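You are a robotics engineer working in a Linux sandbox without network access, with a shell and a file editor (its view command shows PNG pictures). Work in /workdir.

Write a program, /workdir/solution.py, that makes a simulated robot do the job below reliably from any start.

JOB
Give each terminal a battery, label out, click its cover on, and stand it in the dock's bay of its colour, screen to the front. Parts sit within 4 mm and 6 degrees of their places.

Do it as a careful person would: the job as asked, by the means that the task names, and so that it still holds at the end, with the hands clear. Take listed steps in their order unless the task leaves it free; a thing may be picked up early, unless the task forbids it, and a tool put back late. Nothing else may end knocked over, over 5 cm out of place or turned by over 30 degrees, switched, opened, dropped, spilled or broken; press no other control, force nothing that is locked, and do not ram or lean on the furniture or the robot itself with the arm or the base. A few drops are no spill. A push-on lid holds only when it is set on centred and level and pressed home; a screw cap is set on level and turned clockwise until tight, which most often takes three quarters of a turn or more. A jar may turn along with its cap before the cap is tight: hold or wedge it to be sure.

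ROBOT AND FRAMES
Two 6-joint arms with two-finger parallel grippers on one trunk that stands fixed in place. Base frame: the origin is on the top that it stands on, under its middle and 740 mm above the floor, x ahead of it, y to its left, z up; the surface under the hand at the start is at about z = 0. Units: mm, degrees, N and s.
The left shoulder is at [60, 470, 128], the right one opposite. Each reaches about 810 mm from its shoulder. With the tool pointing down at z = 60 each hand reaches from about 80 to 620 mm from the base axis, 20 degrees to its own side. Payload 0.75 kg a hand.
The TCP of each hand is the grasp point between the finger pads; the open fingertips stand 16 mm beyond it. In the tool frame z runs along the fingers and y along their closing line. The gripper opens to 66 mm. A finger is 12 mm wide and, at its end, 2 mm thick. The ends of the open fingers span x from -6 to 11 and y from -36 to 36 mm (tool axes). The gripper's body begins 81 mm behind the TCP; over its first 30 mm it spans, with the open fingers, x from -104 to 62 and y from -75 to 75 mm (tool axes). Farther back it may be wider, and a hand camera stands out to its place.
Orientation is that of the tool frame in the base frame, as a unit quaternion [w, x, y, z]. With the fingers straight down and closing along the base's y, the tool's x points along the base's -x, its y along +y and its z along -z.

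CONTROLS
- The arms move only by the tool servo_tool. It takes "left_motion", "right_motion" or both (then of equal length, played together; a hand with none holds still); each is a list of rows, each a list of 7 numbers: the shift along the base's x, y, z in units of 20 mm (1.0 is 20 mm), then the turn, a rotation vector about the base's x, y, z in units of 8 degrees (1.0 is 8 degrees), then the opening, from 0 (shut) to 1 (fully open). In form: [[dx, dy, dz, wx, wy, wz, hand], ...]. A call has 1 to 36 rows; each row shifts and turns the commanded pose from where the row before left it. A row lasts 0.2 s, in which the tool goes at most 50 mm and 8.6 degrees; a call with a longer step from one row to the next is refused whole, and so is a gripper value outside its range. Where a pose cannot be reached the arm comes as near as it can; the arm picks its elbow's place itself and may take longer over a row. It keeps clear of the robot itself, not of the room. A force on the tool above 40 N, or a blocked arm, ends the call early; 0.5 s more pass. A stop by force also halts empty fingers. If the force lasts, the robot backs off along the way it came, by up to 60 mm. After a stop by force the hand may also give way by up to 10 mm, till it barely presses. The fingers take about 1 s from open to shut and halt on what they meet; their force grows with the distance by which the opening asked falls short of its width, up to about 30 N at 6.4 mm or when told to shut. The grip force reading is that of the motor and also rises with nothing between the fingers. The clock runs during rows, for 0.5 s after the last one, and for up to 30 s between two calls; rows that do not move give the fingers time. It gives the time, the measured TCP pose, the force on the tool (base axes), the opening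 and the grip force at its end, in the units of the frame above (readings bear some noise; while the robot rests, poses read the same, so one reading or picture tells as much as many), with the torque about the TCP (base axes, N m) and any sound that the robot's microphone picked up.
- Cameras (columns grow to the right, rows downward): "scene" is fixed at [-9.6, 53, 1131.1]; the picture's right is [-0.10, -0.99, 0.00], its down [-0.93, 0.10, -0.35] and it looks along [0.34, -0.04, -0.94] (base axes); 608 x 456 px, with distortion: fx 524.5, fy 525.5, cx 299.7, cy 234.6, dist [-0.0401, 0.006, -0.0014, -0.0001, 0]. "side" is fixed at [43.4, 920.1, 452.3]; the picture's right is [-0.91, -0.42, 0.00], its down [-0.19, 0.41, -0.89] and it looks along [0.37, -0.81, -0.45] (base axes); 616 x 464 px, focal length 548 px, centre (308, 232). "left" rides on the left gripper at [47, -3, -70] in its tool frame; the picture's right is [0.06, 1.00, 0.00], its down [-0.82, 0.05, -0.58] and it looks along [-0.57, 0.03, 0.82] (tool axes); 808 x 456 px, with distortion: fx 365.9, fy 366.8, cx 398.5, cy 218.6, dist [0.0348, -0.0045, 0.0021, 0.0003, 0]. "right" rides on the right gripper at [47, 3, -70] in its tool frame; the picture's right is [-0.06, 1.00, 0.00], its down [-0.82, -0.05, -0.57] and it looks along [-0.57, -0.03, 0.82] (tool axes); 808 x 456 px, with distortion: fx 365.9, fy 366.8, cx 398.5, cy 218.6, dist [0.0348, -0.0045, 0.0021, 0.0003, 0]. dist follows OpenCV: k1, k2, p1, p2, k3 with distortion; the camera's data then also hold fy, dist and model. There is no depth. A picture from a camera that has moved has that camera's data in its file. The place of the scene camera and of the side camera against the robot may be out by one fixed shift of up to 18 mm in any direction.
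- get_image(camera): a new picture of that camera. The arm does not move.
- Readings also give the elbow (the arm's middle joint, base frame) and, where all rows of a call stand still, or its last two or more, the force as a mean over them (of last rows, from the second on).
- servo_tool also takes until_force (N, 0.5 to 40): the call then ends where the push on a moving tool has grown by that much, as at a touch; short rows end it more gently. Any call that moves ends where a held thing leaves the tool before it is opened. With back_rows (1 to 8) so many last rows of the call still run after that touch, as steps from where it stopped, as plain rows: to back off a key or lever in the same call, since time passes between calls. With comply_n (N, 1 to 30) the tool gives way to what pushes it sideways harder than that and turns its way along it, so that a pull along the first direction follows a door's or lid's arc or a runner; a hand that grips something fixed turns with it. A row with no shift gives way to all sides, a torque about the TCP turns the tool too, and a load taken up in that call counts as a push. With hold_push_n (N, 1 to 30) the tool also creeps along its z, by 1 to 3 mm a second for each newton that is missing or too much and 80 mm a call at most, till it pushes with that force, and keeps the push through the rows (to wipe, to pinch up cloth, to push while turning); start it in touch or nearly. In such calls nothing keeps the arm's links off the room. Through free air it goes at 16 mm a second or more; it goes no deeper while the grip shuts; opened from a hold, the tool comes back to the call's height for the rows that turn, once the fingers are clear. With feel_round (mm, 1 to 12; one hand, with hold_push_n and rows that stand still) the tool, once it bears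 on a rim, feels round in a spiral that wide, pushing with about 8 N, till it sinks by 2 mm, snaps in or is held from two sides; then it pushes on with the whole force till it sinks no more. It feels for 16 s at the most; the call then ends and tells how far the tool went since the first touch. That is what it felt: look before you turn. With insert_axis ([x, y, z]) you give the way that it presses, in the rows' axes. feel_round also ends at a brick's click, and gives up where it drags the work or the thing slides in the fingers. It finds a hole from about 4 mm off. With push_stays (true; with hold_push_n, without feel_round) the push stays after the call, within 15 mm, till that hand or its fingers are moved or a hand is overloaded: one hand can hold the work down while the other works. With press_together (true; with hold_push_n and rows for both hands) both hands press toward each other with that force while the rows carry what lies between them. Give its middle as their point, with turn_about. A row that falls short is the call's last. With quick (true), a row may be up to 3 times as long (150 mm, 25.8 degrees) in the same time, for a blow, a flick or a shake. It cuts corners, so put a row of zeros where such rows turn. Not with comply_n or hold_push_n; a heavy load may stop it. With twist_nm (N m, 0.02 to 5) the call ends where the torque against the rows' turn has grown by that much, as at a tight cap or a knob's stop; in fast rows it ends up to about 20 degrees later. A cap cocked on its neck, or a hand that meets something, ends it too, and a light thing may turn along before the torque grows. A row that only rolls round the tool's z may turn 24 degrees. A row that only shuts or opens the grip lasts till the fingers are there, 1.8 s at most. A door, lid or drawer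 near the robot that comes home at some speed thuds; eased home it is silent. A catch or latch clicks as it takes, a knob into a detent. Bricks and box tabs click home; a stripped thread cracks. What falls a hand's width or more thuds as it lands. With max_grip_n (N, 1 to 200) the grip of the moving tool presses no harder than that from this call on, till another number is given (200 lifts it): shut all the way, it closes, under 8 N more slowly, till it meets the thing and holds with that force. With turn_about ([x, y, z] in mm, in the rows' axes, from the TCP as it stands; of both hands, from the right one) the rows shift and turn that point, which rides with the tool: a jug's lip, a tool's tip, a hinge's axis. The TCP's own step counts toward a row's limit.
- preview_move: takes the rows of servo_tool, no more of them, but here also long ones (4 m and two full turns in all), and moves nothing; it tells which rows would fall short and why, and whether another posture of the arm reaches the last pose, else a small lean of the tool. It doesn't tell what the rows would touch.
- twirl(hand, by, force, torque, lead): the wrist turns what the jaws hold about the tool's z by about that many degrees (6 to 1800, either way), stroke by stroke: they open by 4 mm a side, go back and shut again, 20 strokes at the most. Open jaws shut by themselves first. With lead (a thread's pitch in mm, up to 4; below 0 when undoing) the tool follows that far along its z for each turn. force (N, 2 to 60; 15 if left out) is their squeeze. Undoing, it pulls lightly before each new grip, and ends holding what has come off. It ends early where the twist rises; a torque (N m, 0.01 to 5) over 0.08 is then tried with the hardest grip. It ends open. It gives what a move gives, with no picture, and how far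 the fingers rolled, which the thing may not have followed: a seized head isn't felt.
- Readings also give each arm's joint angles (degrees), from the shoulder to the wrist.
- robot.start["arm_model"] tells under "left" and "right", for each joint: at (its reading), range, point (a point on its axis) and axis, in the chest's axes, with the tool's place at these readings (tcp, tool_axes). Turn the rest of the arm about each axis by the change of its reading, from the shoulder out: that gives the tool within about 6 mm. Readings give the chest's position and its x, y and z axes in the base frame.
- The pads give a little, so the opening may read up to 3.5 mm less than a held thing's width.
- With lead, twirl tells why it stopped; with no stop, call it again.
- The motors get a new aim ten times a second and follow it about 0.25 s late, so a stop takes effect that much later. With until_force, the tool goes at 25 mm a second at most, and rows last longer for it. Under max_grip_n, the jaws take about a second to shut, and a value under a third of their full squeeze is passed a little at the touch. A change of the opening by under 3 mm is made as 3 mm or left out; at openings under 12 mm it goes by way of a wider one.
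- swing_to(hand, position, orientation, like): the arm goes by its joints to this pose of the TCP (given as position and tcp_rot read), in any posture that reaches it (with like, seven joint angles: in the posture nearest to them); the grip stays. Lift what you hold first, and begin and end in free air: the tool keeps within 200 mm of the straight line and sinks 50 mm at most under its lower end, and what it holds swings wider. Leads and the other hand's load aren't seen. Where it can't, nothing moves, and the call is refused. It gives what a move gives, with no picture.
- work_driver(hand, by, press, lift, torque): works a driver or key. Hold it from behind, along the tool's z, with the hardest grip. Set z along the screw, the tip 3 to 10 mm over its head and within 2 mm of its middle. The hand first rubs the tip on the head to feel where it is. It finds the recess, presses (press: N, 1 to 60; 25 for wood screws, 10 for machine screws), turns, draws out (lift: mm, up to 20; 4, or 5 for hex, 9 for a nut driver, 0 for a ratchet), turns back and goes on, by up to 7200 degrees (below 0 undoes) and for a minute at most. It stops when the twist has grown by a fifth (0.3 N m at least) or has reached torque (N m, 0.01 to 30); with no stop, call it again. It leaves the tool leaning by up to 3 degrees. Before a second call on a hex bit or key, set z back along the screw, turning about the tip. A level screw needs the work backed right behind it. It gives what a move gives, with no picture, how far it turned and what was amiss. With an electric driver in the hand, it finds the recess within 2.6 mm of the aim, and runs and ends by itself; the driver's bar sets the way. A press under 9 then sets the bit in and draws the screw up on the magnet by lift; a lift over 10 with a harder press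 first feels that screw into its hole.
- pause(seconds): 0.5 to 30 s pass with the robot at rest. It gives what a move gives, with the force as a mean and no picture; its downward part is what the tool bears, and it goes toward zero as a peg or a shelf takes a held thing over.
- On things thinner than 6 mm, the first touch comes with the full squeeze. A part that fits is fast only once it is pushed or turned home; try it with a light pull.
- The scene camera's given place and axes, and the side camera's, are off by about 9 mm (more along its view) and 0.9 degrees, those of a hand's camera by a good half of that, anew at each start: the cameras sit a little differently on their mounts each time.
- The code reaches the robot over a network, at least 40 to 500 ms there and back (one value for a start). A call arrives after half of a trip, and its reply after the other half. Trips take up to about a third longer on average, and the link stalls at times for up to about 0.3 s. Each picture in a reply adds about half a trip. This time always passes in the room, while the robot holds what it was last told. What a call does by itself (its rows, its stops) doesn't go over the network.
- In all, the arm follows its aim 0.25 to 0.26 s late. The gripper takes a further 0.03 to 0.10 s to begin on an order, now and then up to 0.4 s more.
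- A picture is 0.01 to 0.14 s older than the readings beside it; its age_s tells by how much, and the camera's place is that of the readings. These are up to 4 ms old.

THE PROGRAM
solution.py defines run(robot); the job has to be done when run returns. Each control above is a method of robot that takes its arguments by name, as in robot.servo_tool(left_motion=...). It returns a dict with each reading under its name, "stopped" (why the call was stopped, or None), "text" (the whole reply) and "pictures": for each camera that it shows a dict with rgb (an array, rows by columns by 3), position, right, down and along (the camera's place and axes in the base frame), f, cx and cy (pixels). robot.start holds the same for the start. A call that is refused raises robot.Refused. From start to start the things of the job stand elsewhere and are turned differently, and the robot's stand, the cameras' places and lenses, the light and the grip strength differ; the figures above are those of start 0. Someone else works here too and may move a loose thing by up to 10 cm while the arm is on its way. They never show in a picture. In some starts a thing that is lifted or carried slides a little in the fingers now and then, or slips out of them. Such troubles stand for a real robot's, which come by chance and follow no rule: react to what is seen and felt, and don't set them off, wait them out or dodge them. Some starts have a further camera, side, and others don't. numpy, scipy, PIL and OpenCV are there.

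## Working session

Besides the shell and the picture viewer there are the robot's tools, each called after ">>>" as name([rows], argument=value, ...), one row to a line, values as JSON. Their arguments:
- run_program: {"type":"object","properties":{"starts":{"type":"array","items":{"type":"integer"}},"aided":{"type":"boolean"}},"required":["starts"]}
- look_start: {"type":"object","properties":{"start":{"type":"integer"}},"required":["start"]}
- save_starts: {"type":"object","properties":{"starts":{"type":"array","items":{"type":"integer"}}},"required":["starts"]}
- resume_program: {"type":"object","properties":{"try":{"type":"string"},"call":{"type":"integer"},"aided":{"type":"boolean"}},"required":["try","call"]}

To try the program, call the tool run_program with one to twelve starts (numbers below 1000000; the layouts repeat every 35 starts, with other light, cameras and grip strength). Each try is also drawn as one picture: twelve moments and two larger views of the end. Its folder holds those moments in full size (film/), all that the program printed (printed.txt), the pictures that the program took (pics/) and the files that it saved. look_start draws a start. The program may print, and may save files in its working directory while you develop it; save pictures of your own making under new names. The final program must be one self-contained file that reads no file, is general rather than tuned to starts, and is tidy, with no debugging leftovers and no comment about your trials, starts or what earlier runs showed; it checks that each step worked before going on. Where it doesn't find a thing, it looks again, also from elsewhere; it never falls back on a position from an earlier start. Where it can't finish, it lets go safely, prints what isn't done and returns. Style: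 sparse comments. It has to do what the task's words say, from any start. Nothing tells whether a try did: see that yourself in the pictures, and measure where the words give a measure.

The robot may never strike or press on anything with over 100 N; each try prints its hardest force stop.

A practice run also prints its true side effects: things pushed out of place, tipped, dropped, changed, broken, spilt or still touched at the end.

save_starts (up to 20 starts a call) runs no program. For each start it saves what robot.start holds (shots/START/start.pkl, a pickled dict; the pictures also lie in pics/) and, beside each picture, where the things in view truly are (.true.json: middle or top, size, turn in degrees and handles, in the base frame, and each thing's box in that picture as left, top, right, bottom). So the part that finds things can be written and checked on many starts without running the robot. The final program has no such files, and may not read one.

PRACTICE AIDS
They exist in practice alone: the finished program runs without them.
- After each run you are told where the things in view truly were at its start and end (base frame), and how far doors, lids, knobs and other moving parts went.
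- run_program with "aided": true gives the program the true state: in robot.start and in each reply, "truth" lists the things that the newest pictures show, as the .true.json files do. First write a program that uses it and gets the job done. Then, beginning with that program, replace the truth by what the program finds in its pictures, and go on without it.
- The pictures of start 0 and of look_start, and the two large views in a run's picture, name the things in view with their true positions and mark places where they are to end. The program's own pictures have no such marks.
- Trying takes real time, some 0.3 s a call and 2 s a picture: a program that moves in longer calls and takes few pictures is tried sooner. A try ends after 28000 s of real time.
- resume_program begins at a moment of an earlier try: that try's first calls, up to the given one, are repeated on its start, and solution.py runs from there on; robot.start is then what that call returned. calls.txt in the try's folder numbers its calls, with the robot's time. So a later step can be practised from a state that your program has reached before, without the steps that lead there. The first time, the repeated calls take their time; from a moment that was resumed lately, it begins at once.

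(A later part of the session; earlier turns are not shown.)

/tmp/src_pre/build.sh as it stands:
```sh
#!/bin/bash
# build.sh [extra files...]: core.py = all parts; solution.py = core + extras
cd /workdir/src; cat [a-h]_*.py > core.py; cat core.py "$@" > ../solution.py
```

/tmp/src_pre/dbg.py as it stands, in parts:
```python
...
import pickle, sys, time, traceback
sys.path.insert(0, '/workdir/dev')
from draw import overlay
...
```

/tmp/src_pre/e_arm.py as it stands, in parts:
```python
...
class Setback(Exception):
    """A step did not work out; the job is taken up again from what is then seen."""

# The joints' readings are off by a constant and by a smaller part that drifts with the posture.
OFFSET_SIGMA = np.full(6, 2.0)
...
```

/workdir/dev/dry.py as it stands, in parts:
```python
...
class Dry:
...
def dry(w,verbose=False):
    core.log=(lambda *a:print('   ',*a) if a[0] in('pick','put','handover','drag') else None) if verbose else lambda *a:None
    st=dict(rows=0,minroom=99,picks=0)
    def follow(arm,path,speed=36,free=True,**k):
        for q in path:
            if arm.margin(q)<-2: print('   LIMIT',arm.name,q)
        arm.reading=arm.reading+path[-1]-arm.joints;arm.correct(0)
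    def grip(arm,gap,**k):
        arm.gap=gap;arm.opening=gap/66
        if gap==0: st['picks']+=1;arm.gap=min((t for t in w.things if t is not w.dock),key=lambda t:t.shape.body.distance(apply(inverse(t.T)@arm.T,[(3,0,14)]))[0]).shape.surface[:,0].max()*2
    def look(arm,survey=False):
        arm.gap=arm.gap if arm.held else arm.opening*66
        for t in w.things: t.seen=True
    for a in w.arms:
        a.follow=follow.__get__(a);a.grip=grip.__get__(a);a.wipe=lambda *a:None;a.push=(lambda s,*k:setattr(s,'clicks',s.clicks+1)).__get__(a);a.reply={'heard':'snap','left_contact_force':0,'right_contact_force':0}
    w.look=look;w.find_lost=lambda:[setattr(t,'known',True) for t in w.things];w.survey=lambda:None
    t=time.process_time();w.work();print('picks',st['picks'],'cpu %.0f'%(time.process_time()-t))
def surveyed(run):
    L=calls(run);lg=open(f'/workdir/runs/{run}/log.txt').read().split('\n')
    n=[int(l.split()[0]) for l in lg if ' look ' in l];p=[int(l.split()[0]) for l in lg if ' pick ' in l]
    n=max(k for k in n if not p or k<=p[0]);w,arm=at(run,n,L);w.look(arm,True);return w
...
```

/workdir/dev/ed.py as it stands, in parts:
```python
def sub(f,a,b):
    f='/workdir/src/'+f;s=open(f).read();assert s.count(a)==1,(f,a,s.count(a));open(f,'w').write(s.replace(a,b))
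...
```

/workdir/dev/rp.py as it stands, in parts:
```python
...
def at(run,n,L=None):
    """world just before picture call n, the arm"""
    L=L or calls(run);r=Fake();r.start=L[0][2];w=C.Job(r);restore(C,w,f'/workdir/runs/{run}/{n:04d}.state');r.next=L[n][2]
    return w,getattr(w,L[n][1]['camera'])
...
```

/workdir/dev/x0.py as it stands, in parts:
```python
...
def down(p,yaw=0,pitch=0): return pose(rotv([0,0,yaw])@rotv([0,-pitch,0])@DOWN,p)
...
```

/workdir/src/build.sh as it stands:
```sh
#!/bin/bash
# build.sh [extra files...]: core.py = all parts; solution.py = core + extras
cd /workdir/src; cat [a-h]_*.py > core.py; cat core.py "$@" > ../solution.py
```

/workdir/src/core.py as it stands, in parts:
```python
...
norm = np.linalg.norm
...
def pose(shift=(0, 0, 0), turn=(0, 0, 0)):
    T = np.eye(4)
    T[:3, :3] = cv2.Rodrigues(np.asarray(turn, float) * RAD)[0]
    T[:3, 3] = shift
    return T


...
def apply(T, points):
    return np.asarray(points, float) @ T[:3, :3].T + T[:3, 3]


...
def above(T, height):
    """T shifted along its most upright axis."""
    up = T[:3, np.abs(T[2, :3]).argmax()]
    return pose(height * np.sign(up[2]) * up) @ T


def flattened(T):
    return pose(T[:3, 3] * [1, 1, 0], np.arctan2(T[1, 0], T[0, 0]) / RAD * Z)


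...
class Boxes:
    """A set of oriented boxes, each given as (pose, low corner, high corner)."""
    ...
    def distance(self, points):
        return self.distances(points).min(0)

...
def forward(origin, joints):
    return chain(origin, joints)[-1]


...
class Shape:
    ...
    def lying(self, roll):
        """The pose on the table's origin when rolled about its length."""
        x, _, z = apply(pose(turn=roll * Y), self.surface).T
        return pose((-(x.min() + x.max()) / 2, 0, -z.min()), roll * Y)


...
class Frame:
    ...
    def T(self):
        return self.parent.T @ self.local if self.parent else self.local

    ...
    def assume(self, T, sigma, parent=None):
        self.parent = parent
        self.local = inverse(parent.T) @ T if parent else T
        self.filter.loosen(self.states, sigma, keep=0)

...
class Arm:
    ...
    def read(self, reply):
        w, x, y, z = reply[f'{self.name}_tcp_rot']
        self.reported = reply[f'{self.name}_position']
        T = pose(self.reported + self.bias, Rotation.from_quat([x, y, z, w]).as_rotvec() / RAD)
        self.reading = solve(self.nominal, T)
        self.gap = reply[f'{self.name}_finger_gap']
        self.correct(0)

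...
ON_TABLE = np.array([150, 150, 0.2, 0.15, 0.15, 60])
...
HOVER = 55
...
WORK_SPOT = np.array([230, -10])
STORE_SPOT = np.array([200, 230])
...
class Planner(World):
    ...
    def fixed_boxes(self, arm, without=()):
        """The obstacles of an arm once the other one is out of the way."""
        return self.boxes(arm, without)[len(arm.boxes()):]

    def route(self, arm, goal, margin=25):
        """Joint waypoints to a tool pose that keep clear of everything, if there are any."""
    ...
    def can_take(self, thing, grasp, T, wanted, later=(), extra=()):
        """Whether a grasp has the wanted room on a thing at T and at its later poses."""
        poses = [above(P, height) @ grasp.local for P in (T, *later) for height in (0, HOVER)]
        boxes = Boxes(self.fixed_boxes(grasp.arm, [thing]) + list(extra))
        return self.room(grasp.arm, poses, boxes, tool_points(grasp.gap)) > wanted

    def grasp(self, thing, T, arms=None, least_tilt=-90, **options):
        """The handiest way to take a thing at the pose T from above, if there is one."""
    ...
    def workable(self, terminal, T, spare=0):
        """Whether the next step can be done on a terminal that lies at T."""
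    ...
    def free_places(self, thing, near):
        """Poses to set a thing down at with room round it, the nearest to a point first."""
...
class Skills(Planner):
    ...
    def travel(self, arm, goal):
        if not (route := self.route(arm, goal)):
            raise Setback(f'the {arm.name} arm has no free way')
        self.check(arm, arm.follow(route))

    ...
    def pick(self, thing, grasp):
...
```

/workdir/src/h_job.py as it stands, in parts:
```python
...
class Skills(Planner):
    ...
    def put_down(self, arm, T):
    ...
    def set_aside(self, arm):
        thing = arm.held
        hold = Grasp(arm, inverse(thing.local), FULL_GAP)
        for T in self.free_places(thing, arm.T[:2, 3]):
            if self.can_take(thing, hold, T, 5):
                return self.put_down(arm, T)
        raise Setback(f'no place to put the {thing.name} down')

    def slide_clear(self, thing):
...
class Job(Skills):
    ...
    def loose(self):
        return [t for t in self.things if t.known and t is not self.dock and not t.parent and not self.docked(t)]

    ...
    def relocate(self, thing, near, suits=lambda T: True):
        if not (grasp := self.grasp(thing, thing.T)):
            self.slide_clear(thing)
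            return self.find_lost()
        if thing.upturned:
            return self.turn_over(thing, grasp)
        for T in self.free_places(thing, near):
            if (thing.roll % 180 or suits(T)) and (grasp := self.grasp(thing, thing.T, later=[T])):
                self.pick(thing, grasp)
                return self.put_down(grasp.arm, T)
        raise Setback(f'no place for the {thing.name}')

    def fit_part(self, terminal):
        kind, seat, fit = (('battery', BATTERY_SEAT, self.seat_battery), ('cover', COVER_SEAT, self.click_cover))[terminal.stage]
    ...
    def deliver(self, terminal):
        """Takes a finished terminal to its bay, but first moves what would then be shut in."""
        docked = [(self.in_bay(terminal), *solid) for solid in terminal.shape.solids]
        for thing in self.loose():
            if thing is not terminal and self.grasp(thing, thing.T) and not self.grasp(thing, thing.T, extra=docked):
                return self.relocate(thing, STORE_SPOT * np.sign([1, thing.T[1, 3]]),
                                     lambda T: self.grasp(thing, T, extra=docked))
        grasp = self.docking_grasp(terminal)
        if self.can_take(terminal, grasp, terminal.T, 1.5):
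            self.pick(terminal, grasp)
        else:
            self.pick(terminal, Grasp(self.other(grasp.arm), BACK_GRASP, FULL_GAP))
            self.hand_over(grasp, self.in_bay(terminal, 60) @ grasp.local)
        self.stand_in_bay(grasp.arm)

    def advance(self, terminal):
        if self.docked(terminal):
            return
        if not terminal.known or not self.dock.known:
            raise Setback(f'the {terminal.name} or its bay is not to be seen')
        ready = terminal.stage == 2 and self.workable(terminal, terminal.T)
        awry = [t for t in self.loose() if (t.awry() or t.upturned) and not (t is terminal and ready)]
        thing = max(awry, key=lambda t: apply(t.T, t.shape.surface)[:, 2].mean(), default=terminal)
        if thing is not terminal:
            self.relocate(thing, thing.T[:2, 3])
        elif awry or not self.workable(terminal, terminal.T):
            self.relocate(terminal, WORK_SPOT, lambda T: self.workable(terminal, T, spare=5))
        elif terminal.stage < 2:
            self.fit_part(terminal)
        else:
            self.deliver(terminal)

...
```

```bash
cd /workdir; for s in 20; do echo == $s; grep -v -e ' sag' -e align runs/029_start$s/log.txt | cut -c1-150 | awk '$1>95' | head -90; done; for s in 0 5 12; do echo == $s; grep -e ' pick' -e SETB -e found -e handover -e REPLY runs/029_start$s/log.txt | cut -c1-90 | awk '$1>150 && $1<480'; done
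```

```text
== 20
97 look l .+.++........ 0.1s
99 look l .+........... 0.1s
101 look l .+........... 0.1s
102 clasp red terminal 55.4
104 look l .+.++........ 0.1s
104 held [-0.1  0.1 -0.1  0.   0.4  0. ]
104 handover [ 225.   -50.   200.   -13.2 -100.2   80.2]
105 REPLY stopped in row 13 (left hand): the held thing left the tool; the commanded pose is now the measured one {}
105 SETBACK the left arm was stopped
105 TURNED terminal 0 [264.4 183.2  77.  -11.4  12.9  -3.4]
110 look l ++.+++.+.+++. 1.6s
112 look l +++++..+..... 0.6s
112 found red terminal [298.6 225.3  -0.3  -0.5  -0.1 -10.6] 0 False
112 pick battery right [ 430.8 -353.9    0.    -0.    -0.    70.4] [ -0.   -3.   26.  127.3 127.3   0. ]
115 look r ......+...... 0.1s
117 look r ......+...... 0.1s
119 look r ......+...... 0.1s
121 look r ......+...... 0.1s
122 clasp battery 35.1
124 look r ......+...... 0.1s
124 held [-0.9  0.1 -1.4 -0.1  0.4 -0.1]
124 handover [225.   50.  200.  -23.5 -87.8 -23.5]
127 look l ++.+..++.++++ 0.2s
128 look l ++.+..++.++++ 0.2s
130 look l +..+..++.+++. 0.2s
132 look l +..+..++.+++. 0.1s
134 look l +..+..++.++.. 0.1s
136 look l +..+..++.++.. 0.1s
137 clasp battery 35.1
140 look l ...+..++.++.. 0.1s
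140 held [ 0.5 -0.  -0.9  0.  -0.3 -0. ]
140 put battery [110.  50.  18.   0. 180.   0.]
143 look l ......+..+... 0.1s
145 look l ......+..+... 0.1s
149 look l ...+..+..+... 0.1s
149 TURNED battery 180 [ 110.8   50.2   18.     0.4 -180.     0. ]
154 look l ++.++__..+... 2.2s
156 look l +++++__...... 0.9s
156 found red terminal [297.9 225.3  -0.4  -0.2  -0.3 -10.3] 0 False
158 look l ++.+.+++++++. 1.7s
160 look l +++++++..+... 0.6s
160 found battery [110.9  51.   18.1  -0.2 179.8   1.3] 180 False
162 look l ++.+.+++++++. 0.5s
164 look l +++++++..+... 0.5s
164 found battery [ 149.5  131.3   17.9   46.  -173.7   -1.3] 180 False
166 look l ++.+.+.++++++ 0.5s
168 look l ++.+..++.+... 0.4s
168 found cover [190.1  51.   -0.6   0.7  -0.2  89.5] 0 False
171 look l ++.+++++.++.. 0.5s
174 look r ++.+...+..++. 0.2s
177 look l +++++..+..+.. 0.3s
179 look r +..+...++.+++ 0.4s
181 look l ++.+.+++.++.. 0.3s
183 look r ...+.+.+++++. 0.4s
185 look l ++.+.+++.+... 0.5s
187 look r +..+...++.+++ 0.5s
189 look l +++++.+..+... 0.3s
191 look r +.......+..++ 0.4s
191 pick battery left [ 149.2  131.4   18.    46.3 -173.9   -0. ] [-0. -3. -8.  0.  0. 90.]
194 look l .+.+..++.++.. 0.1s
196 look l ...+..+..+... 0.1s
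198 look l ...+..+..+... 0.1s
199 clasp battery 35.1
201 look l ...+..++.++.. 0.1s
201 held [ 0.4  0.  -0.2  0.  -0.2  0. ]
201 handover [225.  -50.  200.   23.5 -87.8  23.5]
204 look r +..+..++.++.. 0.1s
205 look r +..+..++.++.. 0.1s
207 look r +..++.++.++.. 0.1s
209 look r +..+..++.++.. 0.1s
211 look r ++.+..++.++.. 0.1s
212 clasp battery 35.1
215 look r ...+..++.++.. 0.1s
215 held [-2.4  0.2 -0.   0.2 -0.1 -0.3]
215 put battery [210. -70.   0.   0.   0. 150.]
218 look r ...+..++..+.. 0.1s
220 look r ...+..++.++.. 0.1s
224 look r .+.+..++.++.. 0.1s
224 pick battery left [ 110.6   51.    18.     0.3 -180.    -0. ] [-0. -3. -8.  0.  0. 90.]
227 look l .....++..+... 0.1s
229 look l .....++..+... 0.1s
231 look l .....+...+... 0.1s
232 clasp battery 35.1
234 look l .....+...+... 0.1s
234 held [-0.9  0.  -1.1 -0.  -0.4  0. ]
234 handover [225.  -50.  200.   23.5 -87.8  23.5]
237 look r +..+.+++.++.. 0.1s
238 look r +..+.+++.++.. 0.1s
240 look r +..+.+++.++.. 0.1s
242 look r ++.+.+.+.++.. 0.1s
== 0
151 handover [225.   50.  200.  -23.5 -87.8 -23.5]
182 found red terminal [ 208.6  -69.8   19.6  126.8 -127.3    4.3] 180 False
187 found battery [ 209.4  149.    18.1 -127.   127.1    0.4] 180 False
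191 found battery [ 110.1   70.3   17.4 -179.8    0.    -0.7] 180 False
198 found cover [186.6  49.3  22.1  -6.6   8.5  91.3] 0 True
221 pick cover left [186.5  49.3  22.2  -6.6   8.5  91.4] [ -0.   -3.   20.  127.3 127.3  
224 SETBACK the cover is not where it was
231 found cover [189.9  71.1   0.1   1.2   0.2  90.2] 0 False
231 pick red terminal left [ 209.5  -70.2   20.3 -127.6  126.7   -0.1] [ -0. -11.   1.   0
240 handover [225.  -50.  200.   23.5 -87.8  23.5]
264 pick battery left [ 209.5  149.2   17.9  127.3 -127.3    0. ] [-0. -3. -8.  0.  0. 90.
274 handover [225.  -50.  200.   23.5 -87.8  23.5]
301 pick battery left [110.4  70.4  17.7 180.   -0.1  -0. ] [ -0.   3.  -8.  -0.   0. -90.
311 handover [225.  -50.  200.   23.5 -87.8  23.5]
338 pick red terminal left [209.5 -70.8  -0.7   0.   -0.2  90.4] [ -0.  -11.   20.  127.3 
358 pick battery right [ 210.7 -150.3   -0.4   -0.1    0.    89.9] [ -0.   -3.   26.  127.
379 pick cover right [ 390.2 -212.8    0.2   -0.1   -0.   106.3] [ -0.   -3.   20.  127.3 
407 pick red terminal right [225.4  -9.   -0.2  -0.1  -0.2  89.3] [ -0.  -11.   20.  127.3
416 handover [175.   50.  160.  -35.2 -84.9 -35.2]
447 pick green terminal left [318.8  83.   -0.   -0.1  -0.2  89.6] [ -0.  -11.   20.  127.
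470 pick battery right [ 515.2 -369.1    0.1    0.    -0.1 -123.5] [ -0.   -3.   26.  127.
== 5
182 found red terminal [ 271.   -50.2   21.2   45.6 -174.     3.3] 180 False
186 found battery [ 110.7  -70.    19.4  126.5 -126.8   -2.8] 180 False
191 found battery [ 270.7   89.2   18.1   -0.2 -179.9   -0.3] 180 False
195 found cover [189.8  69.1  -0.   -0.   -0.  150.1] 0 False
218 pick red terminal left [ 271.4  -50.7   20.5   46.3 -173.8    0. ] [ -0. -11.   1.   0
234 handover [225.  -50.  200.   23.5 -87.8  23.5]
261 pick battery left [ 110.4  -69.6   18.2 -127.   127.5    0. ] [-0. -3. -8.  0.  0. 90.
271 handover [225.  -50.  200.   23.5 -87.8  23.5]
297 pick battery left [270.6  89.2  18.1   0.2 180.   -0. ] [-0. -3. -8.  0.  0. 90.]
307 handover [175.  -50.  160.   35.2 -84.9  35.2]
335 pick red terminal left [272.1 -47.8  -0.1   0.1   0.2  30. ] [ -0.  -11.   20.  127.3 
361 pick battery right [ 192.6  -73.3    0.3   -0.2   -0.  -137.9] [ -0.   -3.   26.  127.
384 pick cover right [ 289.4 -178.9   -0.2    0.3    0.    73.7] [ -0.   -3.   20.  127.3 
408 pick red terminal right [269.6 -30.1  -0.1   0.1   0.   29.7] [ -0.  -11.   20.  127.3
421 handover [175.   50.  160.  -35.2 -84.9 -35.2]
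450 pick green terminal left [273.  178.4   0.1   0.2  -0.   83. ] [ -0.  -11.   20.  127.
467 pick battery right [149.9  -7.4   0.5   0.1  -0.1 120.3] [ -0.   -3.   26.  127.3 127.
== 12
171 found red terminal [ 208.  -110.8   19.5  126.6 -127.8    5.1] 180 False
176 found battery [ 208.7   69.4   18.   118.6 -122.2  -10.9] 180 True
180 found battery [ 173.8  132.8    9.1  125.1 -123.9  -10.8] 180 True
185 found cover [ 246.9 -204.6   -0.     0.1    0.    35.3] 0 False
208 pick red terminal right [ 208.6 -111.4   20.6 -127.3  127.1   -0.2] [ -0. -11.   1.   
222 handover [225.   50.  200.  -23.5 -87.8 -23.5]
254 pick battery left [ 209.    69.    18.1  118.8 -123.4   -6.6] [-0. -3. -8.  0.  0. 90.
269 handover [225.  -50.  200.   23.5 -87.8  23.5]
290 pick battery left [ 171.7  128.    15.1  126.8 -127.2   -0.3] [-0. -3. -8.  0.  0. 90.
304 handover [225.  -50.  200.   23.5 -87.8  23.5]
328 pick battery right [189.2 -89.9  -0.1  -0.   -0.   90.6] [ -0.   -3.   26.  127.3 127.
358 pick cover right [ 375.4 -317.4   -0.     0.2   -0.    95.6] [ -0.   -3.   20.  127.3 
385 pick green terminal left [271.2 -22.4  -0.3  -0.   -0.1  87. ] [ -0.  -11.   20.  127.
401 handover [175.  -50.  160.   35.2 -84.9  35.2]
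438 pick red terminal left [268.9 129.2  -0.4   0.    0.   29.6] [ -0.  -11.   20.  127.3 
456 pick battery right [150.1 -27.1  -0.2  -0.1  -0.   90.3] [ -0.   -3.   26.  127.3 127.
```

```bash
cd /workdir; cat > tmp/e.py <<'EOF'
import sys;sys.path.insert(0,'/workdir/dev')
from ed import *
H='h_job.py'
sub('e_arm.py','''# The joints' readings are off''','''class NoPlace(Setback):
    """There is nowhere to lay a thing down."""


# The joints' readings are off''')
sub(H,'''        for T in self.free_places(thing, arm.T[:2, 3]):
            if self.can_take(thing, hold, T, 5):
                return self.put_down(arm, T)
        raise Setback(f'no place to put the {thing.name} down')
''','''        for T in self.free_places(thing, WORK_SPOT if thing.kind == 'terminal' else STORE_SPOT * [1, arm.side]):
            if self.can_take(thing, hold, T, 5):
                return self.put_down(arm, T)
        raise NoPlace(f'no place for the {thing.name}')
''')
sub(H,'''        raise Setback(f'no place for the {thing.name}')

''','''        raise NoPlace(f'no place for the {thing.name}')

    def store(self, thing, suits):
        self.relocate(thing, STORE_SPOT * np.sign([1, thing.T[1, 3]]), suits)

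    def lay_out(self, terminal):
        """Brings a terminal to where both hands reach it; if there is no room, clears a thing away."""
        try:
            self.relocate(terminal, WORK_SPOT, lambda T: self.workable(terminal, T, spare=5))
        except NoPlace:
            thing = min(self.loose(), key=lambda t: (t is terminal, norm(t.T[:2, 3] - WORK_SPOT)))
            self.store(thing, lambda T: norm(T[:2, 3] - WORK_SPOT) > 200)

''')
sub(H,'''                return self.relocate(thing, STORE_SPOT * np.sign([1, thing.T[1, 3]]),
                                     lambda T: self.grasp(thing, T, extra=docked))
''','''                return self.store(thing, lambda T: self.grasp(thing, T, extra=docked))
''')
sub(H,'''            self.relocate(terminal, WORK_SPOT, lambda T: self.workable(terminal, T, spare=5))
        elif terminal.stage''','''            self.lay_out(terminal)
        elif terminal.stage''')
EOF
./py tmp/e.py; src/build.sh dbg.py; cat > tmp/d2.py <<'EOF'
from dry import *
run=sys.argv[1];n=int(sys.argv[2])
w,arm=at(run,n);dry(w,True)
EOF
tail -3 runs/029_start20/log.txt; ls runs/029_start20/*.state | tail -1; ./py tmp/d2.py 029_start20 289 | cut -c1-100
```

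```text
    raise RuntimeError('too many: ' + m)
RuntimeError: too many: no place for the red terminal

runs/029_start20/0259.stateTraceback (most recent call last):
  File "/workdir/tmp/d2.py", line 3, in <module>
    w,arm=at(run,n);dry(w,True)
          ~~^^^^^^^
  File "/workdir/dev/rp.py", line 15, in at
    L=L or calls(run);r=Fake();r.start=L[0][2];w=C.Job(r);restore(C,w,f'/workdir/runs/{run}/{n:04d}.state');r.next=L[n][2]
                                                          ~~~~~~~^^^^^^^^^^^^^^^^^^^^^^^^^^^^^^^^^^^^^^^^^^
  File "/workdir/dev/st.py", line 3, in restore
    s=pickle.load(open(path,'rb'));w.filter.P=s['P'].astype(float);w.bays=s['bays']
                  ~~~~^^^^^^^^^^^
FileNotFoundError: [Errno 2] No such file or directory: '/workdir/runs/029_start20/0289.state'
```

```bash
cd /workdir; ./py tmp/d2.py 029_start20 259 | cut -c1-100
```

```text
    pick battery right [210.  -69.8  -0.2  -0.   -0.1 150.1] [ -0.   -3.   26.  127.3 127.3   0. ]
    put battery [ 230. -270.    0.    0.    0.  150.]
    pick cover left [190.   50.9  -0.4  -0.1   0.2  89.5] [ -0.   -3.   20.  127.3 127.3   0. ]Traceback (most recent call last):
  File "/workdir/src/core.py", line 1581, in lay_out
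    self.relocate(terminal, WORK_SPOT, lambda T: self.workable(terminal, T, spare=5))
    ~~~~~~~~~~~~~^^^^^^^^^^^^^^^^^^^^^^^^^^^^^^^^^^^^^^^^^^^^^^^^^^^^^^^^^^^^^^^^^^^^
  File "/workdir/src/core.py", line 1573, in relocate
    raise NoPlace(f'no place for the {thing.name}')
core.NoPlace: no place for the green terminal

During handling of the above exception, another exception occurred:

Traceback (most recent call last):
  File "/workdir/tmp/d2.py", line 3, in <module>
    w,arm=at(run,n);dry(w,True)
                    ~~~^^^^^^^^
  File "/workdir/dev/dry.py", line 23, in dry
    t=time.process_time();w.work();print('picks',st['picks'],'cpu %.0f'%(time.process_time()-t))
                          ~~~~~~^^
  File "/workdir/src/core.py", line 1674, in work
    effort[terminal] += 1 if self.attempt(self.advance, terminal) else 2
                             ~~~~~~~~~~~~^^^^^^^^^^^^^^^^^^^^^^^^
  File "/workdir/src/core.py", line 1659, in attempt
    step(*arguments)
    ~~~~^^^^^^^^^^^^
  File "/workdir/src/core.py", line 1626, in advance
    self.lay_out(terminal)
    ~~~~~~~~~~~~^^^^^^^^^^
  File "/workdir/src/core.py", line 1584, in lay_out
    self.store(thing, lambda T: norm(T[:2, 3] - WORK_SPOT) > 200)
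    ~~~~~~~~~~^^^^^^^^^^^^^^^^^^^^^^^^^^^^^^^^^^^^^^^^^^^^^^^^^^^
  File "/workdir/src/core.py", line 1576, in store
    self.relocate(thing, STORE_SPOT * np.sign([1, thing.T[1, 3]]), suits)
    ~~~~~~~~~~~~~^^^^^^^^^^^^^^^^^^^^^^^^^^^^^^^^^^^^^^^^^^^^^^^^^^^^^^^^
  File "/workdir/src/core.py", line 1571, in relocate
    self.pick(thing, grasp)
    ~~~~~~~~~^^^^^^^^^^^^^^
  File "/workdir/src/core.py", line 1306, in pick
    if thing.kind == 'cover' and self.shows_inside(view, arm, thing) != thing.upturned:
                                 ~~~~~~~~~~~~~~~~~^^^^^^^^^^^^^^^^^^
  File "/workdir/src/core.py", line 1004, in shows_inside
    shade = np.median(view.sample(view.rgb, view.project(apply(inverse(arm.camera) @ cover.T, points))), (1, 2))
                      ^^^^^^^^^^^
AttributeError: 'NoneType' object has no attribute 'sample'
```

```bash
cd /workdir; sed -i 's/    w.look=look;/    w.shows_inside=lambda v,a,t:t.upturned;w.look=look;/' dev/dry.py; ./py tmp/d2.py 029_start20 259 | cut -c1-70 | grep -v handover | head -20; cat > dev/mc.py <<'EOF'
"""planner Monte Carlo: things are moved or dropped at random; no pictures"""
from dry import *
import io,contextlib
def free(w,t,T,gap):
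    p=apply(T,t.shape.surface)
    return Boxes(w.fixed_boxes(w.left,[x for x in w.things if x is t or x.parent])).distance(p).min()>gap and p[:,0].max()<640 and np.abs(p[:,1]).max()<620 and p[:,0].min()>-80
def trial(run,seed,verbose=False):
    w=pickle.loads(open(f'/workdir/tmp/w_{run}.pkl','rb').read());rng=np.random.default_rng(seed);ev=[]
    moves=set(rng.choice(20,2,replace=False));drops=set(rng.choice(20,2,replace=False));k=[-1];pick=w.pick;travel=w.travel;fall=[0]
    def mypick(t,g):
        k[0]+=1
        if k[0] in moves:
            for _ in range(200):
                a=rng.uniform(0,7);d=rng.uniform(40,100);T=pose((d*np.cos(a),d*np.sin(a),0))@t.T@pose(turn=rng.uniform(-25,25)*Z)
                if free(w,t,T,6):
                    travel(g.arm,above(t.T,HOVER)@g.local);t.local=T;ev.append(('move',t.name,T[:2,3].round()));raise Setback('moved')
        fall[0]=k[0] in drops
        pick(t,g)
    def mytravel(arm,goal):
        if arm.held and fall[0] and (r:=w.route(arm,goal)):
            t=arm.held;P=[arm.joints]+r
            for _ in range(200):
                i=rng.integers(len(r));q=P[i]+rng.random()*(P[i+1]-P[i]);F=forward(arm.shoulder,q)@t.local
                T=pose(np.r_[rng.normal(0,15,2),0])@flattened(F)@t.shape.lying(180 if t.stage==2 and rng.random()<.3 else 0)
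                if free(w,t,T,2):
                    fall[0]=0;arm.follow([q]);arm.held=None;arm.gap=0;t.assume(T,ON_TABLE);ev.append(('drop',t.name,T[:2,3].round()));raise Setback('moved')
        travel(arm,goal)
    w.pick,w.travel=mypick,mytravel
    out=io.StringIO()
    with contextlib.redirect_stdout(sys.stdout if verbose else out): dry(w,verbose)
    L=[l for l in out.getvalue().split('\n') if l and l!='moved']
    import collections
    bad=any('Not done' in l for l in L)
    print(run,seed,'FAIL' if bad else 'ok',L[-1] if L else '',dict(collections.Counter(l for l in L[:-1] if 'Not done' not in l)),ev if bad or verbose else '',flush=True)
if __name__=='__main__':
    runs=sorted(f[2:-4] for f in os.listdir('/workdir/tmp') if f.startswith('w_') and f.endswith('.pkl'))
    if sys.argv[1]=='save':
        for run in sys.argv[2:]:
            w=surveyed(run);w.robot=w.left.robot=w.right.robot=None
            if all(t.known for t in w.things): pickle.dump(w,open(f'/workdir/tmp/w_{run}.pkl','wb'))
    elif 'start' in sys.argv[1]: trial(sys.argv[1],int(sys.argv[2]),True)
    else:
        for seed in range(int(sys.argv[1]),int(sys.argv[2])): trial(runs[seed%len(runs)],seed)
EOF
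./py dev/mc.py save $(ls -d runs/02[567]_* | xargs -n1 basename); ls tmp/w_* | wc -l; (./py dev/mc.py 0 90 > tmp/mc0.txt 2>&1 &) ; sleep 100; cat tmp/mc0.txt
```

```text
    pick battery right [210.  -69.8  -0.2  -0.   -0.1 150.1] [ -0.   -
    put battery [ 230. -270.    0.    0.    0.  150.]
    pick cover left [190.   50.9  -0.4  -0.1   0.2  89.5] [ -0.   -3. 
    put cover [190. 230.   0.   0.   0.  90.]
    pick green terminal left [ 263.3  113.3    0.1    0.3    0.1 -133.
    put green terminal [190.  30.   0.   0.   0.  60.]
    pick battery right [306.  -29.4   0.1  -0.1  -0.   79.2] [ -0.   -
    pick cover right [ 284.9 -108.5   -0.2    0.1    0.1   64.8] [ -0.
    pick green terminal left [190.  30.   0.   0.   0.  60.] [ -0.  -1
    pick red terminal left [297.3 225.9   0.2  -0.   -0.1 -10.3] [ -0.
    put red terminal [230. -10.   0.   0.   0.  30.]
    pick battery right [150.  -49.8   0.    0.    0.  150. ] [ -0.   -
    pick cover right [ 355.6 -236.5   -0.1    0.    -0.   152.6] [ -0.
    pick red terminal right [230. -10.   0.   0.   0.  30.] [ -0.  -11
    pick blue terminal left [379.7 352.2   0.   -0.1   0.1  62.3] [ -0
    put blue terminal [230. -10.   0.   0.   0.  90.]
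    pick battery right [ 230. -270.    0.    0.    0.  150.] [ -0.   -
    pick cover left [190. 230.   0.   0.   0.  90.] [ -0.   -3.   20. 
    pick blue terminal left [230. -10.   0.   0.   0.  90.] [ -0.  -11
    pick yellow terminal left [259.9 499.4  -0.1   0.   -0.  -95.3] [ 
36
025_start0 0 ok picks 22 cpu 25 {} 
025_start1 1 ok picks 20 cpu 22 {} 
025_start13 2 ok picks 21 cpu 32 {} 
```

```bash
cd /workdir; cp -r src bak/src_029; src/build.sh dbg.py x_slip.py
```

```text
(no output)
```

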